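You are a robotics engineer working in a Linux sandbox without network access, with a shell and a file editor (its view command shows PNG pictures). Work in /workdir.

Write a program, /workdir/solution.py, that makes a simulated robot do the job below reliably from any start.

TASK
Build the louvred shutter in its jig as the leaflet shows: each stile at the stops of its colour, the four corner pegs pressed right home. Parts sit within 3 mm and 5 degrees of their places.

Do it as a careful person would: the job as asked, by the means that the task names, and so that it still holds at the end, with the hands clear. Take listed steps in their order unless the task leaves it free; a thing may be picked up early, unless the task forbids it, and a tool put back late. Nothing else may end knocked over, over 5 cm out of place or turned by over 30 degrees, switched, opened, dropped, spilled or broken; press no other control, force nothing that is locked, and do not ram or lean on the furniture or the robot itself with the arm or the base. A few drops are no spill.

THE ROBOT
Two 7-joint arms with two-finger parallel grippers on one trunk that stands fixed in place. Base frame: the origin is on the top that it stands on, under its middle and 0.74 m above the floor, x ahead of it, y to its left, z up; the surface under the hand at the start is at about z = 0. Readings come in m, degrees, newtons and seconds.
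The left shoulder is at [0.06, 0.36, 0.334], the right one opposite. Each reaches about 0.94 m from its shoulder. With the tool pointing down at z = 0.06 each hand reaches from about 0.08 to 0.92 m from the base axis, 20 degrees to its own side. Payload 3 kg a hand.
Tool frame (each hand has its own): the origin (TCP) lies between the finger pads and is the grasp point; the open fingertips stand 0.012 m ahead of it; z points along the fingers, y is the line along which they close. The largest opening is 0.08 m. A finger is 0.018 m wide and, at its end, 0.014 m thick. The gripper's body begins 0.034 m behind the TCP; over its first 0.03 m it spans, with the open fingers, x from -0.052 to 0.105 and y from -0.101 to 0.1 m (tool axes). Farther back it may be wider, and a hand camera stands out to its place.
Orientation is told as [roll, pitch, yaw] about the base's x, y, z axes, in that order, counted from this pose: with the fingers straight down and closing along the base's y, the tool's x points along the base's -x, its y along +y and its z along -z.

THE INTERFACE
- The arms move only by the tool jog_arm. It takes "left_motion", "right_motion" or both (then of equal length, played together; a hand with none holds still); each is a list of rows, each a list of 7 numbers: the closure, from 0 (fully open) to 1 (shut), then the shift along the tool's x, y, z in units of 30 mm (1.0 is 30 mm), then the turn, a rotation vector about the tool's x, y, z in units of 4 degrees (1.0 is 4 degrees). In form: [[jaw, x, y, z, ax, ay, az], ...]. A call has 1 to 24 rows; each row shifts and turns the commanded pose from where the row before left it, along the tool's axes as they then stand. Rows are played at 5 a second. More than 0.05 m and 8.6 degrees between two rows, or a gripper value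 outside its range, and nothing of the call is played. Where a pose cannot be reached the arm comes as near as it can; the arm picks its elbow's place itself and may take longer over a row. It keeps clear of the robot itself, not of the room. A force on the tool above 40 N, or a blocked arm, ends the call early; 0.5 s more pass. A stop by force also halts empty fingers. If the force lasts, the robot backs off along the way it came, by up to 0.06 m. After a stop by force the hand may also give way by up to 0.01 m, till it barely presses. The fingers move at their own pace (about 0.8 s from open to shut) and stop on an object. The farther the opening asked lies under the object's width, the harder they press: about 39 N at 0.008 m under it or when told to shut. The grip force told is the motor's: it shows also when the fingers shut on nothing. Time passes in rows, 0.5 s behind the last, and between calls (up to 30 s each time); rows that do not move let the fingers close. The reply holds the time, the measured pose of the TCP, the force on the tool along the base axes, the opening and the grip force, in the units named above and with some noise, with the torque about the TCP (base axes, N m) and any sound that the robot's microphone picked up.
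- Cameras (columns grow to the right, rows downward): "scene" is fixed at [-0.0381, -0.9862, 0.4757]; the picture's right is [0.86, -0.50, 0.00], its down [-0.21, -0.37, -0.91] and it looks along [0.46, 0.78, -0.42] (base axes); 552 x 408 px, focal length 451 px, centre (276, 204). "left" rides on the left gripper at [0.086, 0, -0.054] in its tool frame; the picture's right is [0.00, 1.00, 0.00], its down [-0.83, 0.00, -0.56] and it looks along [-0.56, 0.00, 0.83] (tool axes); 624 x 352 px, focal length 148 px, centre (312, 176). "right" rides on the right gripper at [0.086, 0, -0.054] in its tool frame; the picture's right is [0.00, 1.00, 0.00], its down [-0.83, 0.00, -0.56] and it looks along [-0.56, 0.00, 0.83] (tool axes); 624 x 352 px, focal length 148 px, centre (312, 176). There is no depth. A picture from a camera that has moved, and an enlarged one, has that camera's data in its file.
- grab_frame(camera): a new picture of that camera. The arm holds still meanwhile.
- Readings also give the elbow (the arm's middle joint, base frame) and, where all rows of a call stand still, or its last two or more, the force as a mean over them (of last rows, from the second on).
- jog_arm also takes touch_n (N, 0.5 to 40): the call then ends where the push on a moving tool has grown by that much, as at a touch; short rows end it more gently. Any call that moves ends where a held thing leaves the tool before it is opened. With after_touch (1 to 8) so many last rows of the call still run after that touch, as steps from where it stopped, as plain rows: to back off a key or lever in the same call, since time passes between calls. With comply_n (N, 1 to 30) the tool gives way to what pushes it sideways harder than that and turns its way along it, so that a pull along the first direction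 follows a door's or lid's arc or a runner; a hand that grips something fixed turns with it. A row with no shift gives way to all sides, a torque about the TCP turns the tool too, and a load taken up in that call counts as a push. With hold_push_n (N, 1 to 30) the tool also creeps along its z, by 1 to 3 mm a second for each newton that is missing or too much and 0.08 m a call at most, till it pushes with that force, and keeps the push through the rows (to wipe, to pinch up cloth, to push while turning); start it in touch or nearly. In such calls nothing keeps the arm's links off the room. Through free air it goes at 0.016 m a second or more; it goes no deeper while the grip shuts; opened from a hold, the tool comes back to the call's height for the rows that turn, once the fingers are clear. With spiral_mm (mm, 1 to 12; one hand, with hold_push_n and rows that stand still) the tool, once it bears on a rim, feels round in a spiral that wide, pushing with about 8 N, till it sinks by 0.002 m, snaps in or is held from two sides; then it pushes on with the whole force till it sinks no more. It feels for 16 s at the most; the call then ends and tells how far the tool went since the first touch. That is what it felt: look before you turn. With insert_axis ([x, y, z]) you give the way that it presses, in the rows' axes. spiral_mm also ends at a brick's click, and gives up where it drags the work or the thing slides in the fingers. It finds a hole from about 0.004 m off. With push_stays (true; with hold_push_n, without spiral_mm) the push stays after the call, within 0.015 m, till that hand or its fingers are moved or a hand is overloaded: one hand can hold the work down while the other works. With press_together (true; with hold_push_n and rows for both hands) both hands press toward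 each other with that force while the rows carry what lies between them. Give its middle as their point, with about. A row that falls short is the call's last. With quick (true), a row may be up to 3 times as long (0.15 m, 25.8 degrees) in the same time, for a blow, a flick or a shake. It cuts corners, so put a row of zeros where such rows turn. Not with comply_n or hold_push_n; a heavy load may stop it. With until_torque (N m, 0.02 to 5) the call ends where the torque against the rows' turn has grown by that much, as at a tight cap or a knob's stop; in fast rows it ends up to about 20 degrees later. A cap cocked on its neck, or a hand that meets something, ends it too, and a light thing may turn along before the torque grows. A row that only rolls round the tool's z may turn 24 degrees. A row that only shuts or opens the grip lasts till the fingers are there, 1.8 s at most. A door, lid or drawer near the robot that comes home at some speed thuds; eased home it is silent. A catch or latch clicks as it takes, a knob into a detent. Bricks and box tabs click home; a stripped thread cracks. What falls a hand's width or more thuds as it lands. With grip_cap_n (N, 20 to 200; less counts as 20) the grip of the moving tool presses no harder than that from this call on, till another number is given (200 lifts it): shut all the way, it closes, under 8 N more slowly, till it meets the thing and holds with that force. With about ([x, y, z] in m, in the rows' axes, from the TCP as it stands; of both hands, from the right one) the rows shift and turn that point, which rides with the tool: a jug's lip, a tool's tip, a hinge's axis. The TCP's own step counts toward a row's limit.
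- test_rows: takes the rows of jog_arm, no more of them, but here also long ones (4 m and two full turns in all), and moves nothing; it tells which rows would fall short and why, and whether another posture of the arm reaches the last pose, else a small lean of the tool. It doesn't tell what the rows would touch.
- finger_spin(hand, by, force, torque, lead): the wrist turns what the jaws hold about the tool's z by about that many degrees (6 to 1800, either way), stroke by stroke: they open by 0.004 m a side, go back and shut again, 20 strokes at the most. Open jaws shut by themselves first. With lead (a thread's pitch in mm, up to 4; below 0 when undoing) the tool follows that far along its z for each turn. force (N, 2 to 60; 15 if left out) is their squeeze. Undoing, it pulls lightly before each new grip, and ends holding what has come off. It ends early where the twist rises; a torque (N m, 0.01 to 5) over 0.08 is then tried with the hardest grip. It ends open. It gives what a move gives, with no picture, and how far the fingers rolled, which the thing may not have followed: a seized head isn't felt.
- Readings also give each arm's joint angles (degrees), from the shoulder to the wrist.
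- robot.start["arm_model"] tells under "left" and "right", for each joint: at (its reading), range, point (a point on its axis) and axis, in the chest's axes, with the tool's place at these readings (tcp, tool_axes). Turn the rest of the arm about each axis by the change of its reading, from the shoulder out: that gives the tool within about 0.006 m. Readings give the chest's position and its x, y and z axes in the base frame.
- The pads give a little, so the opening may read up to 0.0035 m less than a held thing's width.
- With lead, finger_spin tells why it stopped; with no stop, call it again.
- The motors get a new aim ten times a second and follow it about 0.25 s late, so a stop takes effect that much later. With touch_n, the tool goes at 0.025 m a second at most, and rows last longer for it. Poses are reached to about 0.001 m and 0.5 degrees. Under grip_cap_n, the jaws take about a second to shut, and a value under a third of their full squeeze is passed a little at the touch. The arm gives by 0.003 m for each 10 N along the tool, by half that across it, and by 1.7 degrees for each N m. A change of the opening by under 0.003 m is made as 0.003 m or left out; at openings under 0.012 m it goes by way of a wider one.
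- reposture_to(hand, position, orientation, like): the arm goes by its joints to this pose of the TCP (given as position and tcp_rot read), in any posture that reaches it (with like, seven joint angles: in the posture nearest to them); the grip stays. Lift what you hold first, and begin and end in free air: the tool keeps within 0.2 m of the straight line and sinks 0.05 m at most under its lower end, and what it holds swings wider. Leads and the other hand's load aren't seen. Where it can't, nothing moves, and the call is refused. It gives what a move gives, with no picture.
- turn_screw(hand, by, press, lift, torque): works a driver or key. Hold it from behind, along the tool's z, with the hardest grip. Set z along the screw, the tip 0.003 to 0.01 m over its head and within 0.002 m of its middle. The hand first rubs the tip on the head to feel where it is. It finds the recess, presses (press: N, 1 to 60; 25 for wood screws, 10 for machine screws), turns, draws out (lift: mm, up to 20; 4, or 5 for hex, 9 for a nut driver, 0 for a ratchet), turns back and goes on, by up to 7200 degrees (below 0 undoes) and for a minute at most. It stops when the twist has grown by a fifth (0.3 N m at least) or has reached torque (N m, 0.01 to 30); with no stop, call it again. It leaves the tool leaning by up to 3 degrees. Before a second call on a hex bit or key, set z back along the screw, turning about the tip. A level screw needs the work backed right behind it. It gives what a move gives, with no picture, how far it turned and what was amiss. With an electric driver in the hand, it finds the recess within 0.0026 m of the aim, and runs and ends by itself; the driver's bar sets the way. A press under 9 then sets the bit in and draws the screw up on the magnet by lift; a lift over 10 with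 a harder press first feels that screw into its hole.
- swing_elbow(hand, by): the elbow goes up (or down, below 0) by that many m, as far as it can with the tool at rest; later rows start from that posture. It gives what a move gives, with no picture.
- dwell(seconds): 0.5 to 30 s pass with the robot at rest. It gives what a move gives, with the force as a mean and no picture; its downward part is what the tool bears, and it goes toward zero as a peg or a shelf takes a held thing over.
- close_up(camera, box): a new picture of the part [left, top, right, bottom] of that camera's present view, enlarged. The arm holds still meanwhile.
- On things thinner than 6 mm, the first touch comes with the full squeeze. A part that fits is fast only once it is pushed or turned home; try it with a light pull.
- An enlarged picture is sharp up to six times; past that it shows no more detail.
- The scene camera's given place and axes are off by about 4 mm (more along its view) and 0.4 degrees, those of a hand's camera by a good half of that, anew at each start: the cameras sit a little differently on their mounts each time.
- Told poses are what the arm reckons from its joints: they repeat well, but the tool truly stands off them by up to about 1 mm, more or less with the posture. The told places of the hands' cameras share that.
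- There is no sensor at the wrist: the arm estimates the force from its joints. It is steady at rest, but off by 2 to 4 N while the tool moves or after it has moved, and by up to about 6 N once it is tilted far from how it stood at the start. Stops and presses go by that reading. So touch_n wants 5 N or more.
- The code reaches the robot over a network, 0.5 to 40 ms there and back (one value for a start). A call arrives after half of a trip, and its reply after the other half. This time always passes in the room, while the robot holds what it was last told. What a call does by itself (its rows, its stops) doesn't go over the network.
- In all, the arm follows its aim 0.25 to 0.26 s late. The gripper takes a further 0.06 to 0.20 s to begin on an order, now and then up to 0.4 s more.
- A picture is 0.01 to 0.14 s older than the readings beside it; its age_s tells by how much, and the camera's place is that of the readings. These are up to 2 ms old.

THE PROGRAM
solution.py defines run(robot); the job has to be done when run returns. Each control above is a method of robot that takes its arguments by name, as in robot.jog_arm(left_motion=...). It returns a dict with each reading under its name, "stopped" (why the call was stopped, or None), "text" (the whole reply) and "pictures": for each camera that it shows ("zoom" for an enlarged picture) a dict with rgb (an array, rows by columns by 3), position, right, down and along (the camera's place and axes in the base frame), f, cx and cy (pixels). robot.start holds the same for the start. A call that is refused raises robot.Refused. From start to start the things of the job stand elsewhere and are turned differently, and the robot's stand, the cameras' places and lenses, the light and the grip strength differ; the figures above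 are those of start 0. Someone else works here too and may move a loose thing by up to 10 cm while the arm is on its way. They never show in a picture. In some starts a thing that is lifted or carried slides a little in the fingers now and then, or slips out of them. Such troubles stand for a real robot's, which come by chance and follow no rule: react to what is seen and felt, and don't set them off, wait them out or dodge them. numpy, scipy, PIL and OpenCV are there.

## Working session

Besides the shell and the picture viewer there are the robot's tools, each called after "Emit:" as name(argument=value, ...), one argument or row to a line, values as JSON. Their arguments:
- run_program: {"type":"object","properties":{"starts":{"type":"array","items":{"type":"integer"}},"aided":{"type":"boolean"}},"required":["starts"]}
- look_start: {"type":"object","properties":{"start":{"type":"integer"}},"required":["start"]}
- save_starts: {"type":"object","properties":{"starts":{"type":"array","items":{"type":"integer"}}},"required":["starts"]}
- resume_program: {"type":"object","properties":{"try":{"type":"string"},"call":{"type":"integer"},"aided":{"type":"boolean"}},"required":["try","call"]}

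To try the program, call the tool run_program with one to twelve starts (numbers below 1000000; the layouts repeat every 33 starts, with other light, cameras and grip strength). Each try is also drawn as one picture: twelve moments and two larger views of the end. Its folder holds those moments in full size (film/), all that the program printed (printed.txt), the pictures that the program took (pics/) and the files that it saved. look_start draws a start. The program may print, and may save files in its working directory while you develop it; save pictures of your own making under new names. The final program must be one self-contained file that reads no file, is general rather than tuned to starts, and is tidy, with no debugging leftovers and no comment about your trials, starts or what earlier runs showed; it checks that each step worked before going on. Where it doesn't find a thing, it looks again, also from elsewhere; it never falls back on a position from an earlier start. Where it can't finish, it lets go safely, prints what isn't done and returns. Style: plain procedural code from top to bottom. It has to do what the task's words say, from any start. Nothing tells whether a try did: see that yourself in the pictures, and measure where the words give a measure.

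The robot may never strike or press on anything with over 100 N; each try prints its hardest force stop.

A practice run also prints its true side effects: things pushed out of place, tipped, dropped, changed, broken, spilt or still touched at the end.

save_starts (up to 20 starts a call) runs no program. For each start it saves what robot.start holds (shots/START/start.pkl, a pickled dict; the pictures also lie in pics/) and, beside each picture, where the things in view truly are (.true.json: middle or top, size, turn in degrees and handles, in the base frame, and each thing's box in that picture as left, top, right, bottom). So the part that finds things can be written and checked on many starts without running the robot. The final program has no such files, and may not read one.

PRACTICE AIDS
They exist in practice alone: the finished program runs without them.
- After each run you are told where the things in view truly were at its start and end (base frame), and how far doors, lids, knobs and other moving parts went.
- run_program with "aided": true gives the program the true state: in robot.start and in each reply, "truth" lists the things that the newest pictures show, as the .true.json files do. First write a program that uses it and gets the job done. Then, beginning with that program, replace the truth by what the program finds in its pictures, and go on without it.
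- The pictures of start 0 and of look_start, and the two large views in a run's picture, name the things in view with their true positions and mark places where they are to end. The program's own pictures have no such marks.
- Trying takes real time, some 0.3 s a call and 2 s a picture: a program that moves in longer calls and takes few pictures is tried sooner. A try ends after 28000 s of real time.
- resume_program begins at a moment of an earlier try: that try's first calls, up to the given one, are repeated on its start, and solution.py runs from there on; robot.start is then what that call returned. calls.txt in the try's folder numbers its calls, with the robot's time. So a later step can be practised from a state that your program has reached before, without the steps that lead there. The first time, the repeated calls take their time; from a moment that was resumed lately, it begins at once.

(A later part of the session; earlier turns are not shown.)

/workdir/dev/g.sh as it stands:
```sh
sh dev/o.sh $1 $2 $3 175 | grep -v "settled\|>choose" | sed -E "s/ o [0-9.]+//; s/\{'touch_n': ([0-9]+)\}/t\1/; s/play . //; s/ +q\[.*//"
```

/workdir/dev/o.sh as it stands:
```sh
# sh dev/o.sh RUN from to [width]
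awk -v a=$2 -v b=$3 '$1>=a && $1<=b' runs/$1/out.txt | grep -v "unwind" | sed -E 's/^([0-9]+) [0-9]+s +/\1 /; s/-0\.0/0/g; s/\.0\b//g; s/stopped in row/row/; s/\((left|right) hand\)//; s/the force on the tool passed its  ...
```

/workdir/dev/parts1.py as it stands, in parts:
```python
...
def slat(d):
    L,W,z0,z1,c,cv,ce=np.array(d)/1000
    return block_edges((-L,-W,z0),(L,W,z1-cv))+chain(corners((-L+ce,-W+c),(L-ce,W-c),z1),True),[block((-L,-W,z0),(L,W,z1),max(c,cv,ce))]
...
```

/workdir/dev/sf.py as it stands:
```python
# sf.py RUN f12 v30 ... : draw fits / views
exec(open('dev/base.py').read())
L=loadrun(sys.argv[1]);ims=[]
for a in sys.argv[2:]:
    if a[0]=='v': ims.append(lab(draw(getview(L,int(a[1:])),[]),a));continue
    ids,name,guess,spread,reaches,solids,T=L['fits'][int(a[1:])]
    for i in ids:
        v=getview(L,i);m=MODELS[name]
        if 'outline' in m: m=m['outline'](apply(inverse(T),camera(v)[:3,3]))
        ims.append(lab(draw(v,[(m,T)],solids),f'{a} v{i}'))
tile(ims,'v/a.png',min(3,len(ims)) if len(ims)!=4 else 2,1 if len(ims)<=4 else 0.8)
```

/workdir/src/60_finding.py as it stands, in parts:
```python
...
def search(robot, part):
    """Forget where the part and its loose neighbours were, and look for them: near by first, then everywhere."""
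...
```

View /workdir/v/a.png

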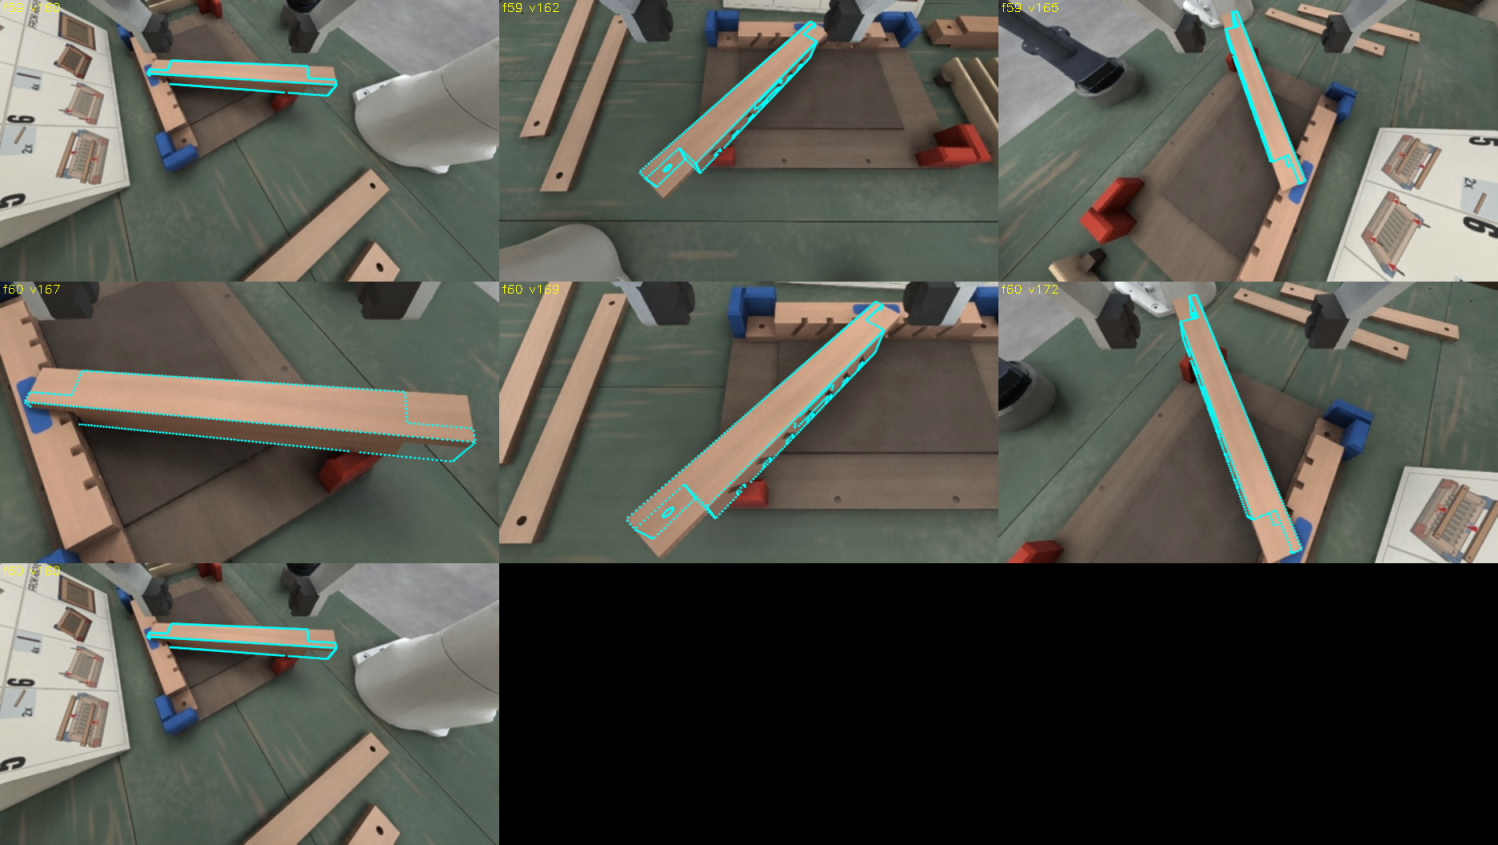

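```bash
cd /workdir && sh dev/g.sh 029_start40 307 358 | cut -c1-150; echo; sh dev/g.sh 029_start35 373 432 | cut -c1-150 | grep -v "^[0-9]* [0-9] \[.*\] *$"
```

```text
307 fit#61 blue stile [306, 307] [432.9 30 12.2 0 0 -90] d (0.5 1 0.3 0 -0.1 0.1) sup 0.87
307 fit#62 red stile [306, 307] [237.6 30.3 12.3 0 0 -90.1] d (-0.8 1 0.1 0 0 0) sup 0.85
307 fit#63 louvre [306, 307] [335.3 76.3 21.2 35 0 -0.1] d (0 -0.6 0.8 0 0 0) sup 0.97
307 <sits True
307 <install True
307 >install  7
307 <choose_grip <right,[0 0 33.5 0 22 0],[0 0 0 0 0 0]>
307 >pick  right slat[289 -315 8.1 0 0 -0.2] [0 0 33.5 0 22 0]
308 17 [289 -315 76.6 0 22 -0.2] err (0.4 0.3 0.4 -0.1 0.1 0) F [-0.2, -0.9, -0.2]
310 fit#64 slat [309, 310] [289 -315.2 8.1 0 0.7 -0.1] d (-0.1 -0.2 0.1 0 0.7 0.1) sup 0.99
311 7 [289.3 -315.2 62.6 0 22 -0.1] err (0.6 0 0.1 -0.2 0.1 0) F [0.2, -0.2, 0.3] t12  
315 9 [289.3 -315.2 41.6 0 22 -0.1] err (-0.3 -0.4 0 0.2 -0.3 -0.1) F [-0.4, -1.3, 1] t12  
316 4 [289.3 -315.2 41.6 0 22 -0.1] err (-0.3 -0.4 0 0.2 -0.3 -0.1) F [-0.5, -1.3, 0.9]   
317 10 [289.3 -315.2 83.5 0 22 -0.1] err (-0.6 -0.2 -0.1 0.2 -0.2 -0.1) F [0.5, -0.9, -0.3]   
317 <pick True
317 >place  right slat[288.9 -315.3 49.9 0 0.1 -0.1] [0 14.7 20.1 35 0 0] [0 0 0 0 0 0]
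318 24 [335.2 6.8 98 22.7 20.2 8.1] err (-0.9 -0.2 2.4 0.2 -0.1 -0.1) F [-0.2, 1.4, 1.7]
320 fit#65 slat [319, 320] [335.9 18.7 69.2 21.3 -0.1 -0.2] d (1.2 0 -0.1 0 0 0) sup 0.90
320 fit#66 blue stile [319, 320] [432.5 29.5 12.2 0 0 -90.1] d (0.1 0.5 0.2 0 0 0) sup 0.92
320 fit#67 red stile [319, 320] [237.6 30.2 12.2 0 0 -90.1] d (-0.8 0.9 0 0 0 0) sup 0.79
321 6 [333.4 12.9 84.2 22.7 20.2 7.9] err (-1 -0.9 2.1 0.1 -0.1 0) F [-0.3, -0.1, 0.7]   
326 9 [333.5 17.9 71.2 22.7 20.2 7.9] err (1.2 -2.6 6.7 0.2 -0.2 -0.1) F [2.6, -0.6, 0.6] t8 row 6 : TOUCH 
327 6 [335.5 15.9 76.5 22.7 20.2 7.9] err (-1 -0.5 0.9 0.1 0 0) F [1.7, -1.7, 1.5]   
329 6 [334.4 17.7 77.2 22.7 20.2 7.9] err (-0.2 -1.2 0.2 -0.4 -0.2 0) F [3.3, -3.7, -0.7]   
332 6 [334.4 17.9 71.2 22.7 20.2 7.9] err (-1.2 -1.3 3.2 -0.1 -0.1 0.1) F [0.1, -1.7, 1.1] t8 row 4 : TOUCH 
333 6 [336.4 17.2 73 22.7 20.2 7.9] err (-3 -0.6 1.4 -0.2 0.1 0.3) F [-6, -5.7, 6]   
335 6 [333.3 19.1 73.8 22.7 20.2 7.9] err (-0.1 -2.4 0.6 -0.3 0 0.1) F [2.5, -7.7, 2.5]   
338 3 [333.3 17.7 71.1 22.7 20.2 7.9] err (-0.1 -1.2 3.1 0 -0.1 0.2) F [0.3, -0.5, 2.1] t8 row 3 : TOUCH 
339 6 [335.3 17 72.8 22.7 20.2 7.9] err (-1.9 -0.5 1.3 -0.2 0.1 0.3) F [-6.2, -4.2, 6.9]   
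341 6 [333.3 18.9 73.5 22.7 20.2 7.9] err (0.2 -2.4 0.2 -0.3 0.1 0.2) F [-1.7, -8.5, 3.3]   
344 3 [333.3 17.3 70.9 22.7 20.2 7.9] err (0.3 -1 2.4 -0.1 0 0.2) F [-0.5, 0.2, 1.4] t8 row 2 : TOUCH 
345 11 [333.4 7.5 98.2 22.7 20.2 7.9] err (-4.6 0.2 -2.9 -0.3 0.5 0.6) F [-8.2, 0.2, -5.2]   
347 fit#68 slat [346, 347] [324.8 21.9 58.5 21 -7.7 -3.3] d (-5.2 2.4 -5.4 0 -8.2 -3.7) sup 0.70
347 fit#69 blue stile [346, 347] [432.7 28.9 12 0 0 -90.1] d (0.3 -0.1 0 0 0 0) sup 0.92
347 fit#70 red stile [346, 347] [239.3 29.7 13.5 -0.1 0 -90.2] d (0.9 0.4 1.3 0 0 -0.1) sup 0.75
348 6 [346.2 10.4 89.2 24.4 28.7 12.3] err (-0.3 -0.7 -0.5 0.1 -0.2 -0.2) F [-1.5, 0.1, 0.7]   
353 9 [346.1 15.4 76.1 24.4 28.7 12.3] err (0 -0.2 0.9 -0.3 0.2 -0.1) F [-1.7, -0.2, 1.6] t8  
354 4 [346.1 15.4 76.1 24.4 28.7 12.3] err (0 -0.2 0.8 -0.3 0.2 -0.1) F [-1.4, -0.1, 1.4]   
355 9 [366.7 3 108.1 24.4 28.7 12.3] err (-0.5 -0.3 0.2 -0.3 0.2 -0.1) F [-2.3, -0.3, 0.3]   
355 <place True
355 >sits  right slat[335.4 43.9 20.2 35 0 -0.1] [0 14.7 20.1 35 0 0]
356 8 [375.2 35.7 139.5 0 34 0] err (0.1 -0.2 0.6 0 0.1 0.1) F [-0.4, -1.5, 0.5]   
358 fit#71 blue stile [357, 358] [433 29.1 12.3 0 0 -90] d (0.6 0.1 0.3 0 0 0.1) sup 0.55
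358 fit#72 red stile [357, 358] [238.9 29.8 12.3 -0.1 0 -90.1] d (0.5 0.4 0.2 0 0 0) sup 0.88
358 fit#73 louvre [357, 358] [336 43.6 21.2 35.1 -3.5 -2.7] d (0 -0.5 0.7 0 -3.6 -2.5) sup 0.18

373 fit#97 blue stile [372, 373] [432.7 31.2 12.1 0 0.1 -90] d (0.6 0.6 0.2 0 0 0) sup 0.80
373 fit#98 red stile [372, 373] [237.8 31.1 12.1 0 0.1 -89.9] d (-0.3 0.5 0.3 0 0 0) sup 0.78
373 fit#99 louvre [372, 373] [335.3 -18.7 21 35.1 0 0] d (0 -0.6 0.8 0 0 0) sup 0.95
373 <sits True
373 <install True
373 >install  10
373 <choose_grip <right,[0 0 33.5 0 22 0],[0 0 0 0 0 0]>
373 >pick  right slat[290 -416.3 8.1 0 0 0.1] [0 0 33.5 0 22 0]
374 14 [400 -360 200 0 15 0] err (0.4 -0.7 -0.1 0.2 -0.1 -0.1) F [-0.5, -1.3, -1.4]   
378 fit#100 slat [377, 378] [290.1 -416.5 8.1 0.5 0.4 0] d (0.1 -0.2 0 0.5 0.4 -0.1) sup 0.94
379 7 [290.4 -416.7 62.6 0 22 0] err (0.1 -0.1 -0.2 0.3 0 0.1) F [0.4, -2.2, 0.1] t12  
381 9 [290.4 -416.7 41.6 0 22 0] err (0 -0.2 -0.5 0.3 0 0.1) F [-0.3, -1.4, 0] t12  
383 10 [290.4 -416.7 83.5 0 22 0] err (-0.1 -0.1 -0.7 0.3 0 0.1) F [0.1, -0.5, -2.7]   
383 <pick True
383 >place  right slat[290.3 -416.7 49.8 0 0 0] [0 -81.3 20.1 35 0 0] [0 0 0 0 0 0]
384 24 [335.2 -87.6 97.3 22.8 20.4 8.5] err (0 0.2 -1 -0.1 -0.1 0) F [-0.8, -0.9, -1.5]
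386 fit#101 slat [385, 386] [336.3 -75.4 65.5 20.9 -0.2 0.2] d (1.1 0.1 0 0 -0.1 0.2) sup 0.95
386 fit#102 blue stile [385, 386] [432.5 30.8 12.1 0 0.1 -90] d (0.4 0.1 0.2 0 0 0) sup 0.75
386 fit#103 red stile [385, 386] [237.8 30.8 11.9 0 0.1 -89.9] d (-0.3 0.2 0.1 0 0 0) sup 0.70
392 9 [334.2 -77.1 70.4 22.9 20.4 8.2] err (0.3 -1.7 3.2 0 0.1 0.1) F [-1.6, -1.3, 2.1] t8 row 8 : TOUCH 
398 3 [334.5 -77.7 70.1 22.9 20.4 8.2] err (0.1 -1.3 2.8 0.1 0.1 0.1) F [-1.1, -0.9, 2] t8 row 3 : TOUCH 
405 12 [334.1 -87.6 97.4 22.9 20.4 8.2] err (0.1 -0.1 -0.1 0 0.2 0.1) F [-0.9, -2.3, -1.4]   
407 fit#104 slat [406, 407] [335.9 -73.9 61.4 21.3 -8.2 -2.9] d (0.8 1.7 -5.2 0 -8.4 -2.9) sup 0.33
410 fit#105 slat [409, 410] [356.3 -70.1 61.2 21.3 -8.6 -3.1] d (-2.1 2 -5.4 0 -8.7 -3.1) sup 0.67
410 fit#106 blue stile [409, 410] [432.5 30.8 12.1 0 0.1 -90] d (0.4 0.1 0.1 0 0 0) sup 0.79
410 fit#107 red stile [409, 410] [238.6 30.9 11.9 0 0.1 -89.9] d (0.5 0.3 0.1 0 0 0.1) sup 0.74
416 9 [342.9 -78.9 75.1 24.5 29 12.1] err (-0.1 -1.7 3.9 0.1 0 -0.2) F [-1.2, -3.7, 0.6] t8 row 7 : TOUCH 
422 3 [342.9 -78.9 75.1 24.5 29 12.1] err (0.4 -1.9 3 0.1 -0.1 -0.1) F [-1.9, -3.4, 0] t8 row 2 : TOUCH 
430 <place True
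430 >sits  right slat[335.2 -50.7 19.9 35.1 0 0] [0 -81.3 20.1 35 0 0]
```

```bash
cd /workdir && python3 dev/sf.py 029_start40 f65 f68 v358 && cp v/a.png v/b1.png && python3 dev/sf.py 029_start35 f101 f104 f105; cat > dev/slatstat.py <<'E'
import sys,re,glob
for d in [x for a in sys.argv[1:] for x in sorted(glob.glob(f'runs/{a}*'))]:
    out=[];st=0
    for l in open(d+'/out.txt'):
        if '>place' in l and ' slat[' in l: st=1;cur=''
        m=re.search(r'fit#\d+ slat .* d \((\S+) (\S+) (\S+) (\S+) (\S+) (\S+)\) sup (\S+)',l)
        if st==1 and m: cur='%s/%s'%(m.group(1),m.group(7)[1:]);st=2
        if st==2 and "'touch_n': 8" in l and 'TOUCH' in l: cur+='c'
        if st and '<place' in l: out.append(cur);st=0
    print(d[5:],' '.join('%-11s'%o for o in out))
E
python3 dev/slatstat.py 029 022 021 020
```

```text
029_start33 0.3/.95     0.1/.93     -0.2/.83    -0.4/.88    0.4/.92     0.0/.94     0.1/.90    
029_start34 -0.7/.96    -0.2/.97    0.1/.58     -0.5/.93    -0.2/.96    -0.8/.96    -0.2/.95   
029_start35 -1.0/.92    -0.0/.96    -0.1/.96    0.3/.96     -0.3/.96    -0.1/.96    1.1/.95cccc -0.1/.62cccc
029_start36 0.2/.96     -0.1/.92    -0.5/.83    0.0/.98     0.1/.93     -0.4/.95    -0.0/.88   
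029_start37 
029_start38 0.6/.98     -0.1/.96    0.0/.88     -0.4/.89    -0.3/.98    0.0/.95     -0.1/.95   
029_start39 -0.1/.98    0.1/.90     0.1/.90     -0.4/.91    0.2/.88     -0.2/.91    -0.4/.95   
029_start40 -0.0/.93    1.1/.90ccc  0.3/.97     1.2/.90cccc 0.2/.00     -0.2/.87c   -0.2/.88    -0.3/.93    -0.9/.98   
029_start41 0.5/.00     -0.3/.98    -0.2/.98    0.1/.91     0.2/.99     0.4/.98     0.1/.98    
029_start42 0.8/.95c    -0.2/.98    0.1/.98     0.1/.95     0.3/.91     0.0/.92     0.1/.94    
029_start43 0.2/.95c    -0.1/.99    0.4/.88     2.1/.64cccccc 0.7/.42     0.5/.90     -0.1/.92    1.2/.99     -0.0/.98   
029_start44 -0.1/.99    0.7/.98     -0.4/.67    -0.3/.90    -0.2/.96    -0.3/.96    0.1/.92    
022_start12 0.8/.97     -0.4/.94    -0.1/.88    -0.0/.98    -0.1/.98    -0.1/.95    0.3/.93    
022_start13 0.8/.97     -0.5/.94    0.1/.97     -0.1/.90    -0.0/.94    -0.3/.95    -0.2/.98   
022_start15 0.4/.98     -0.5/.87    0.8/.96     -0.1/.88    0.2/.83     0.4/.77     -0.1/.93   
022_start18 -0.2/.98    -0.2/.93    0.5/.58     -0.4/.98    -0.3/.94    -0.2/.97    0.2/.89    
022_start21 -0.6/.96    0.1/.93     -0.2/.94    -0.3/.99    -0.1/.97    0.1/.97     0.2/.93    
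022_start24 2.0/.78cccccccccc 2.7/.78ccccccccc 0.7/.86     0.1/.83     -0.1/.75    0.5/.82     -0.2/.84    -0.1/.83    -0.1/.84c  
022_start9 0.5/.50     0.2/.97     0.4/.99     0.3/.92c    0.2/.75     0.5/.92     -0.4/.88   
021_start26 0.5/.96     -0.1/.94    -0.2/.97    -0.8/.92    0.1/.96     -0.2/.87    0.2/.90    
021_start31 -0.2/.99    0.6/.96     -0.2/.94    0.3/.97     0.2/.98     -0.2/.97    0.1/.94    
021_start8 -0.1/.87    -0.1/.98    1.0/.98     0.1/.90     0.7/.98     0.8/.75     0.3/.93    
021_start9 -0.2/.97    -0.0/.91    0.3/.92     0.5/.96     -0.1/.95    0.1/.94     0.6/.90c   
020_start10 0.5/.94     -0.2/.95    0.6/.94     0.5/.95     0.5/.98     -0.1/.91    0.1/.96    
020_start11 0.6/.82     0.0/.92     -0.4/.86    -0.7/.88    0.1/.82     0.3/.85     0.4/.87    
020_start17 -0.0/.89    0.3/.83     -0.1/.75    0.4/.87     -0.6/.95    -0.0/.90    0.4/.90    
020_start26 -0.3/.92    -0.1/.93    -0.3/.88    -0.1/.93    -0.3/.92    0.4/.90     0.1/.90    
020_start31 -0.1/.92    -0.2/.92    0.5/.91     -0.2/.91    0.3/.98     0.6/.98c    0.2/.89    
020_start7 0.1/.93     -0.2/.90    -0.2/.87    -0.2/.89    -0.1/.94    0.5/.94     0.1/.97    
020_start8 0.1/.95     -0.2/.95    0.3/.94     0.1/.95     0.2/.87     0.0/.92     -0.6/.92   
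020_start9 -0.4/.95    0.2/.96     0.7/.50     0.1/.90     -0.4/.92    0.1/.93                 0.0/.96    
```

View /workdir/v/b1.png

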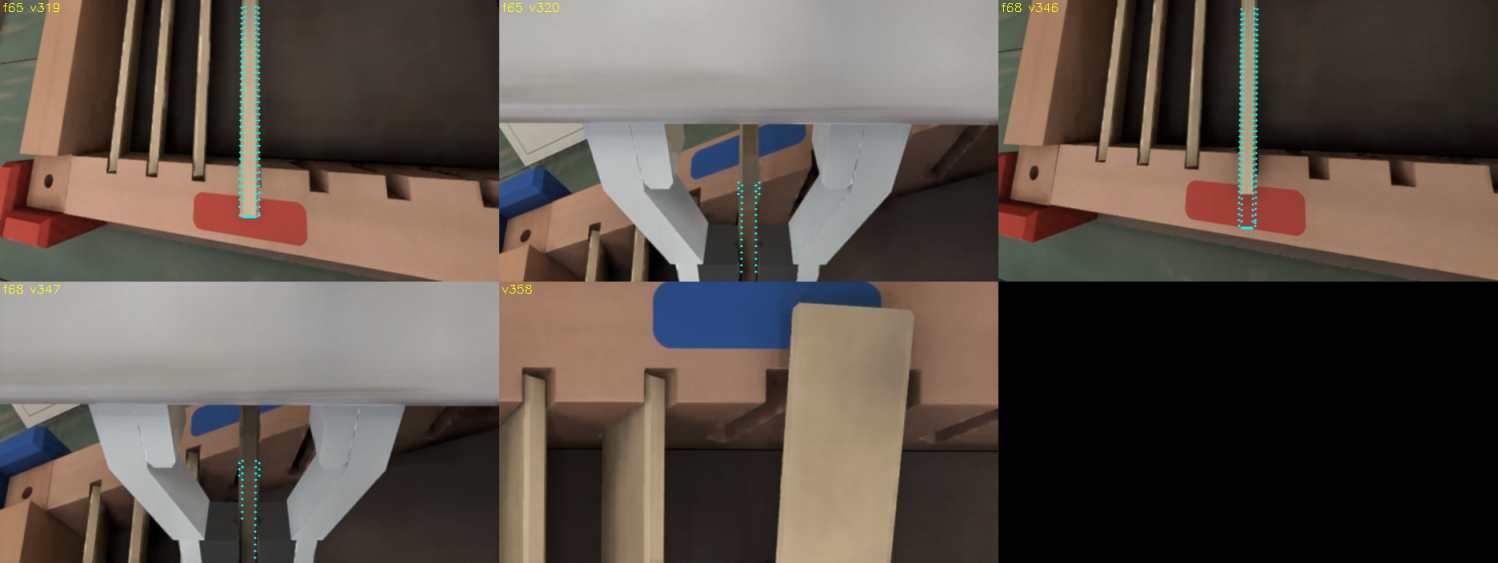

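View /workdir/v/a.png

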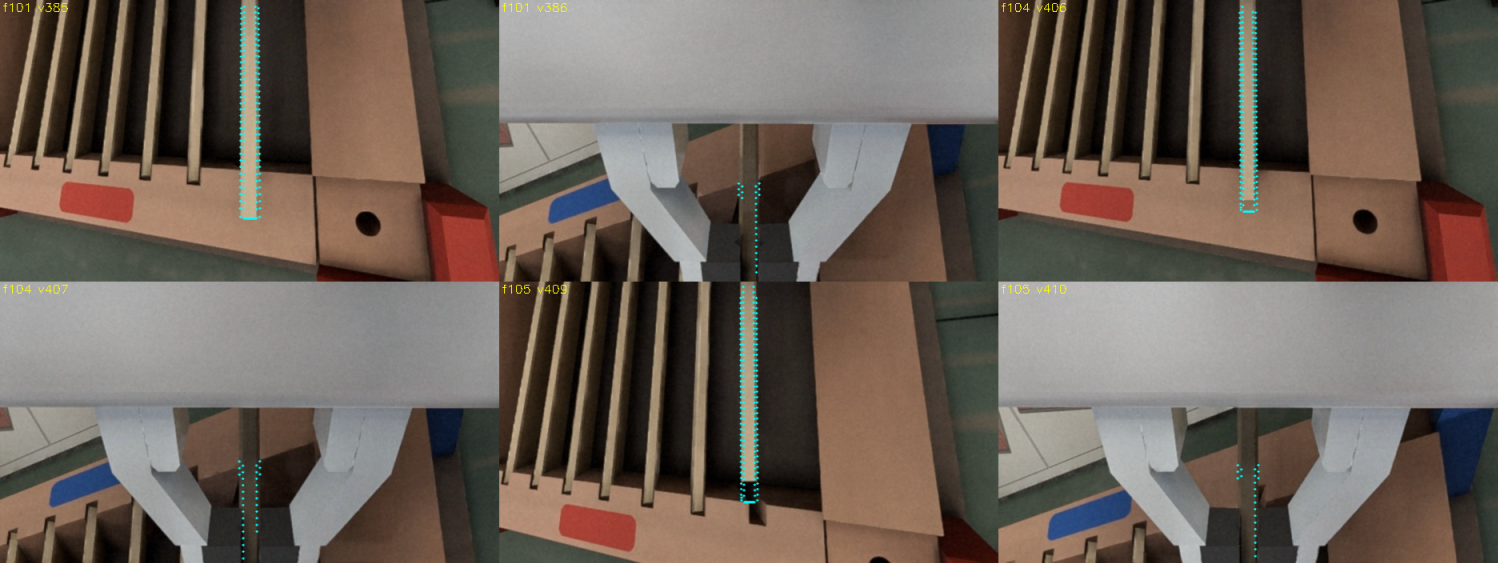

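```bash
cd /workdir && sh dev/g.sh 029_start43 160 335 | cut -c1-140 | grep -v "^[0-9]* [346] \[.*\] *$" | head -90; sh dev/g.sh 029_start41 484 496 | cut -c1-150;  sh dev/g.sh 029_start41 545 553 | cut -c1-150
```

```text
160 fit#34 red stile [159, 160] [237.5 30.3 11.7 0 0 -90.3] d (-0.3 -0.3 -0.1 -0.1 0 0) sup 0.94
160 <sits True
160 <install True
160 >install  2
160 <choose_grip <right,[0 0 40 0 0 0],[0 0 0 0 0 180]>
160 >pick  right rail[487.8 -280.3 -0.5 0 0 89.5] [0 0 40 0 0 0]
161 19 [420 520 320 0 15 0] err (-1 1.1 -1.9 -0.1 0.1 0.1) F [0, -0.6, 2.2]
162 16 [487.8 -280.3 74.5 0 0 89.5] err (0.4 0.7 0.6 0 0 0) F [-0.3, 0.3, -0.1]
164 fit#35 rail [163, 164] [486.9 -280.9 -0.6 0 -0.1 89.4] d (-0.9 -0.6 -0.1 0.1 0 0) sup 0.91
165 7 [486.9 -281 60.4 0 0 89.4] err (0.8 0.5 0.9 0 0 0.1) F [0.2, 1, -0.1] t12  
169 9 [486.9 -281 39.4 0 0 89.4] err (-0.4 0 0.1 0 0 0.1) F [-0.8, 2.1, -1.7] t12  
171 11 [486.9 -281 90 0 0 89.4] err (0.5 0.1 0 0 0 0.1) F [-0.4, 0.4, -4]   
171 <pick True
171 >place  right rail[487.4 -280.9 49.9 0 0 89.4] [0 150 12 0 0 0] [0 0 0 0 0 180]
173 29 [336.3 180.9 128.2 -0.1 0.1 179.7] err (0.8 0.5 0.4 0.3 -0.3 -0.3) F [0.1, 0.2, -2.3]
175 fit#36 rail [174, 175] [338 181.5 88.3 -0.4 0.6 179.1] d (0.6 -0.1 -0.3 0 -0.2 -0.3) sup 0.86
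175 >dip_in  right rail[338 181.5 88.3 -0.4 0.6 179.1] [336.4 181.5 12.2 -0.1 0.1 179.7] [ 0. -0.  0.]
176 7 [336.8 181.5 99.5 -0.1 2.9 180] err (0.9 0.3 0.4 0 0 -0.1) F [1, -0.7, -1.3]   
178 9 [336.8 181.5 85.9 -0.1 2.9 180] err (0.7 -0.2 0 0 0 0.1) F [-0.9, -0.5, -2.6] t8  
178 >touch_off  right [336.8 181.5 85.9 -0.1 2.9 180] [-1.  0. -0.]
183 <touch_off 0.0039
184 8 [334.2 181.6 80 -0.1 -0.1 -180] err (-0.7 -0.3 2.7 -0.1 -0.7 0.1) F [0.2, -2.3, -2.4] t8 row 6 : TOUCH 
187 <dip_in [335.4 181.5 12.2 -0.1 0.1 179.7]
188 14 [334.9 181.6 51.5 -0.1 -0.1 -180] err (0 -0.5 25.1 0 0.1 0) F [-0.1, -3.9, -2.7] t8 row 4 : TOUCH 
194 12 [335 181.1 51.5 -0.1 -0.1 -180] err (0 -0.1 20.9 0.3 -0.1 0) F [-1, -4, -1.4] t8 row 4 : TOUCH 
200 11 [334.8 181.2 51.5 -0.1 -0.1 -180] err (0.5 -0.1 16.5 0.1 -0.1 0) F [-3.3, -2.5, -3.1] t8 row 4 : TOUCH 
206 9 [335.4 181.2 51.5 -0.1 -0.1 -180] err (0.2 0 10.5 0.1 -0.1 0) F [0, -5.1, -2.8] t8 row 4 : TOUCH 
212 7 [335.5 181.2 51.5 -0.1 -0.1 -180] err (0.1 -0.2 6.9 -0.1 0 0) F [0.3, -5.1, -2.3] t8 row 4 : TOUCH 
218 6 [335.5 181 51.5 -0.1 -0.1 -180] err (-0.2 0.1 6.2 0 0 0) F [-1.6, -4.2, -1.7] t8 row 4 : TOUCH 
224 6 [335.3 181.1 51.5 -0.1 -0.1 -180] err (0.2 0 6 -0.1 0 0) F [0.7, -4.9, 0.6] t8 row 4 : TOUCH 
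225 22 [334.8 181.4 128.5 -0.1 -0.1 -180] err (0.9 1.9 -0.8 0 0 0) F [-1.1, 0.2, -2.7]
227 fit#37 rail [226, 227] [336 183.2 87.5 -0.1 2.6 179.7] d (-0.3 0 0.1 -0.1 -2.5 0.1) sup 0.82
227 >dip_in  right rail[336 183.2 87.5 -0.1 2.6 179.7] [336.4 181.5 12.2 -0.1 0.1 179.7] [ 0. -0.  0.]
228 7 [338.9 181.5 99.4 -0.2 0.4 179.9] err (1.4 1.3 -1.1 0.4 0.2 0.1) F [0.5, -0.7, -2.5]   
230 9 [338.9 181.5 85.9 -0.2 0.4 179.9] err (0.1 0 1.2 0 0.4 0.2) F [0.8, -3.7, -0.3] t8  
230 >touch_off  right [338.9 181.5 85.9 -0.2 0.4 179.9] [-1.  0. -0.]
234 <touch_off 0.0035
235 8 [336.7 181.5 79.8 -0.2 -2.6 179.9] err (-1.5 0.1 4.9 -0.1 -1.2 -0.2) F [1.7, -1.8, -2.5] t8 row 5 : TOUCH 
238 <dip_in [335.9 181.5 12.2 -0.1 0.1 179.7]
239 14 [337.4 181.5 51.4 -0.2 -2.6 179.9] err (0.6 -0.4 19.5 -0.1 -0.2 0.1) F [1, -3.5, -3.5] t8 row 7 : TOUCH 
245 11 [338.1 181.2 51.4 -0.2 -2.6 179.9] err (-0.2 0 19 -0.1 -0.2 0.1) F [1.1, -3.6, -1.5] t8 row 3 : TOUCH 
251 10 [338 181.4 51.4 -0.2 -2.6 179.9] err (-0.3 -0.2 18.9 0 -0.1 0.1) F [1, -3, -1.2] t8 row 4 : TOUCH 
252 19 [337.3 181.4 128.4 -0.2 -2.6 179.9] err (-0.1 0.8 0.3 0.5 0 -0.2) F [0.5, 0.4, -3.1]
254 fit#38 rail [253, 254] [334 182.6 88.4 -0.6 -3.1 179.3] d (-1.7 0.1 -0.1 0 3.2 -0.1) sup 0.93
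254 >dip_in  right rail[334 182.6 88.4 -0.6 -3.1 179.3] [336.4 181.5 12.2 -0.1 0.1 179.7] [ 0. -0.  0.]
255 7 [338.3 181.4 99.7 -0.2 3.6 -179.9] err (-0.2 1.1 0.2 0.5 0.3 -0.4) F [-0.8, 1.1, -2.7]   
257 9 [338.3 181.4 86.1 -0.2 3.6 -179.9] err (-0.2 0 -0.1 0 0 0) F [0.3, -0.1, -2.7] t8  
257 >touch_off  right [338.3 181.4 86.1 -0.2 3.6 -179.9] [-1.  0. -0.]
262 <touch_off 0.0040
263 8 [335.6 181.5 80.1 -0.2 0.6 -179.9] err (0.3 -0.2 0.1 -0.1 -0.1 -0.1) F [2.8, -2.2, -1.8] t8  
266 <dip_in [335.4 181.5 12.2 -0.1 0.1 179.7]
267 14 [336.3 181.4 51.6 -0.2 0.6 -179.9] err (0.6 -0.4 20.5 -0.1 -0.1 -0.1) F [0, -1.2, -1.8] t8 row 6 : TOUCH 
273 11 [336.3 180.9 51.6 -0.2 0.6 -179.9] err (0 0.1 1.1 0.1 0.4 0) F [-0.1, -3.1, 0.6] t8  
275 10 [335.9 180.7 91.6 -0.2 0.6 -179.9] err (-0.3 0.8 0.8 0.5 0.2 0) F [-0.5, -1.1, -1]   
275 <place True
275 >sits  right rail[336.4 181.2 12.2 0.1 -0.1 -0.3] [0 150 12 0 0 0]
277 29 [375.3 181.8 141.3 0 34 0] err (0.3 0.4 0.3 0.3 0.1 0.1) F [0.2, -0.1, -1]
279 fit#39 rail [278, 279] [335.1 181.9 11.5 0.2 0 -0.3] d (-1.3 0.4 -0.7 0.1 0.1 0) sup 0.99
279 <sits True
279 <install True
279 >install  3
279 <choose_grip <right,[0 0 40 0 0 0],[0 0 0 0 0 0]>
279 >pick  right rail[390.5 -579.7 -1 0 0 14.3] [0 0 40 0 0 0]
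281 31 [390.5 -579.7 74 0 0 14.3] err (2.3 1 -3.6 0.2 0.3 0.1) F [-0.1, 0.6, -0.4]
283 fit#40 rail [282, 283] [391.2 -581.3 -0.3 0 -0.2 14.3] d (0.7 -1.6 0.7 0.1 -0.2 0) sup 0.92
284 7 [391.1 -581.3 60.7 0 0 14.3] err (1.9 1.5 -3.6 0.2 0.3 0.1) F [0.1, 1.1, -0.9] t12  
288 9 [391.1 -581.3 39.7 0 0 14.3] err (0 -0.3 0.4 -0.1 -0.1 0.1) F [-0.7, 0.2, 0.4] t12  
290 11 [391.1 -581.3 90 0 0 14.3] err (-0.7 -0.2 -0.1 0 -0.2 0.1) F [0.2, 0, -2.2]   
290 <pick True
290 >place  right rail[390.5 -581.5 49.5 0 0 14.3] [0 -150 12 0 0 0] [0 0 0 0 0 0]
292 27 [334.4 -119 127.9 0 -0.3 -0.3] err (-0.3 -0.3 -0.4 -0.1 -0.2 0.4) F [-0.3, -0.2, -1.9]
294 fit#41 rail [293, 294] [334.4 -119.1 86.9 0 -0.3 -0.1] d (0.1 0.2 -0.2 0 0 -0.1) sup 0.98
294 >dip_in  right rail[334.4 -119.1 86.9 0 -0.3 -0.1] [334.6 -119.1 11.5 0.1 -0.1 -0.3] [ 0. -0.  0.]
295 7 [333.4 -119.4 99.1 0.1 2.7 -0.1] err (-0.3 -0.8 -0.6 -0.1 -0.5 0.1) F [-1, 0.8, -1.7]   
297 9 [333.4 -119.4 85.5 0.1 2.7 -0.1] err (-0.1 0.1 0.3 0.2 -0.1 0.1) F [-0.6, 0.4, -1.3] t8  
297 >touch_off  right [333.4 -119.4 85.5 0.1 2.7 -0.1] [ 1. -0.  0.]
302 <touch_off 0.0038
303 8 [335.9 -119.4 79.5 0.1 -0.3 -0.1] err (0 0.4 -0.6 0 0.5 -0.1) F [-0.5, 1.1, -2.8] t8  
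306 <dip_in [335.4 -119.1 11.5 0.1 -0.1 -0.3]
307 14 [335.2 -119.4 51.1 0.1 -0.3 -0.1] err (0.9 0.4 23.1 0 -0.1 0) F [2.4, 0.2, -1.9] t8 row 6 : TOUCH 
313 12 [336.2 -119.3 51.1 0.1 -0.3 -0.1] err (-0.1 -0.4 7.2 0 0 0) F [1.3, 0.6, -2.3] t8 row 9 : TOUCH 
319 6 [336.1 -119.3 51.1 0.1 -0.3 -0.1] err (0 -0.5 7.2 0 0 0) F [0.6, -0.3, -2.8] t8 row 3 : TOUCH 
325 6 [336.1 -119.3 51.1 0.1 -0.3 -0.1] err (0 -0.4 7.3 0 0 0) F [0.2, -0.1, -3.2] t8 row 3 : TOUCH 
326 22 [335.1 -119.6 128.1 0.1 -0.3 -0.1] err (0.2 1 0.5 0 0 0) F [1.5, 0.6, -4.8]
328 fit#42 rail [327, 328] [335 -118.2 87.5 0.2 1.1 -0.4] d (-0.5 0.1 -0.5 0 1.2 -0.1) sup 0.99
328 >dip_in  right rail[335 -118.2 87.5 0.2 1.1 -0.4] [334.6 -119.1 11.5 0.1 -0.1 -0.3] [ 0. -0.  0.]
329 7 [333.1 -119.5 99.6 0.1 1.5 -0.1] err (0.4 0.4 0.5 -0.3 -0.3 -0.1) F [0.5, 0, -2.2]   
331 9 [333.1 -119.5 86 0.1 1.5 -0.1] err (-0.3 0.6 -0.2 -0.1 0.1 -0.1) F [0.2, -0.4, -2.9] t8  
331 >touch_off  right [333.1 -119.5 86 0.1 1.5 -0.1] [ 1. -0.  0.]
484 6 [432.2 179.5 112.5 0 0 55.4] err (0.1 0.4 0.5 0 -0.1 -0.1) F [-0.6, 1.2, 1.2]   
486 20 [432.2 179.5 82.5 0 0 55.4] err (0.4 0.3 10.8 0 0.4 -0.1) F [0.5, -0.2, 0.7] t8 row 15 : TOUCH 
487 4 [432.7 179.7 90.3 0.3 0.2 55.3] err (0.3 0 2.7 0.1 -0.1 0) F [0, -0.5, 5.6]   
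488 4 [432.7 179.6 87.3 0.3 0.2 55.3] err (0.4 0.4 5.3 0.2 -0.2 0) F [-0.1, -0.6, 10.6]   
489 4 [432.8 179.5 84.3 0.3 0.2 55.3] err (0.4 0.9 7.5 0.3 -0.2 0.1) F [-0.7, -0.8, 13.4]   
490 4 [432.8 179.4 81.3 0.3 0.2 55.3] err (0.4 1.6 9.9 0.3 -0.2 0.1) F [-1.7, -1.2, 18.2]   
491 4 [432.7 179.3 78.3 0.3 0.2 55.3] err (0.8 2.1 12.3 0.4 -0.3 0.1) F [-3.3, -2.2, 23.7]   
492 4 [432.5 179 76 0.3 0.2 55.3] err (1 2.5 14.3 0.4 -0.3 0.1) F [-4, -3, 25.6]   
493 TEXT heard: snap
493 4 [432.3 178.8 74.4 0.3 0.2 55.3] err (1.1 1.9 12.7 0.2 -0.2 0.1) F [-0.2, -0.4, 1.9]  row 1 : LIMIT at 40 N 
494 10 [432.2 179.5 127.5 0 0 55.4] err (0 -0.4 -0.1 -0.1 0 0) F [0, 0.4, -1.9]   
494 <press_peg True
494 <install True
494 >install  14
494 <choose_grip <right,[0 0 61.8 0 12 0],[0 0 0 0 0 90]>
494 >pick  right peg[308.6 -484.5 4 0 0 0] [0 0 61.8 0 12 0]
496 30 [308.6 -484.5 100.8 0 12 0] err (-0.3 0.5 -0.6 0.2 0 0.3) F [0.7, 0.6, 0.2]
546 20 [431.9 -120.5 82.6 0 0 32.8] err (0.9 0.7 10.5 -0.1 0 0) F [-0.1, 1.2, 1.2] t8 row 15 : TOUCH 
547 4 [432.8 -119.8 90.1 -0.1 0.1 32.8] err (-0.2 -0.5 2.9 0 -0.1 0) F [-0.3, 0.9, 6.6]   
548 4 [432.8 -119.7 87.1 -0.1 0.1 32.8] err (0.6 -0.4 5.4 0 -0.2 0) F [-0.3, 0.8, 12.6]   
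549 4 [432.7 -119.7 84.1 -0.1 0.1 32.8] err (1.1 -0.3 7.1 0.2 -0.1 0) F [0.2, 0.8, 15.6]   
550 4 [432.7 -119.7 81.1 -0.1 0.1 32.8] err (1.3 -0.1 9.4 0.2 -0.1 0) F [-2.3, 0.2, 21.9]   
551 TEXT heard: snap
551 4 [432.6 -119.7 78.1 -0.1 0.1 32.8] err (1.4 -0.3 9 0.1 0 0) F [-0.6, 1.5, 2.3]  row 3 : LIMIT at 51 N 
552 10 [431.9 -120.5 127.6 0 0 32.8] err (0.5 -0.2 0 0.1 -0.1 0) F [1.1, -0.6, -0.7]   
552 <press_peg True
552 <install True
552 >install  16
552 <choose_grip <right,[0 0 62.5 0 22 0],[0 0 0 0 0 90]>
552 >pick  right peg[266.6 -484.6 4 0 0 0] [0 0 62.5 0 22 0]
553 18 [266.6 -484.6 101.5 0 22 0] err (0.3 -0.3 -0.6 0.2 0.1 0.2) F [1.5, 1.2, -0.7]
```

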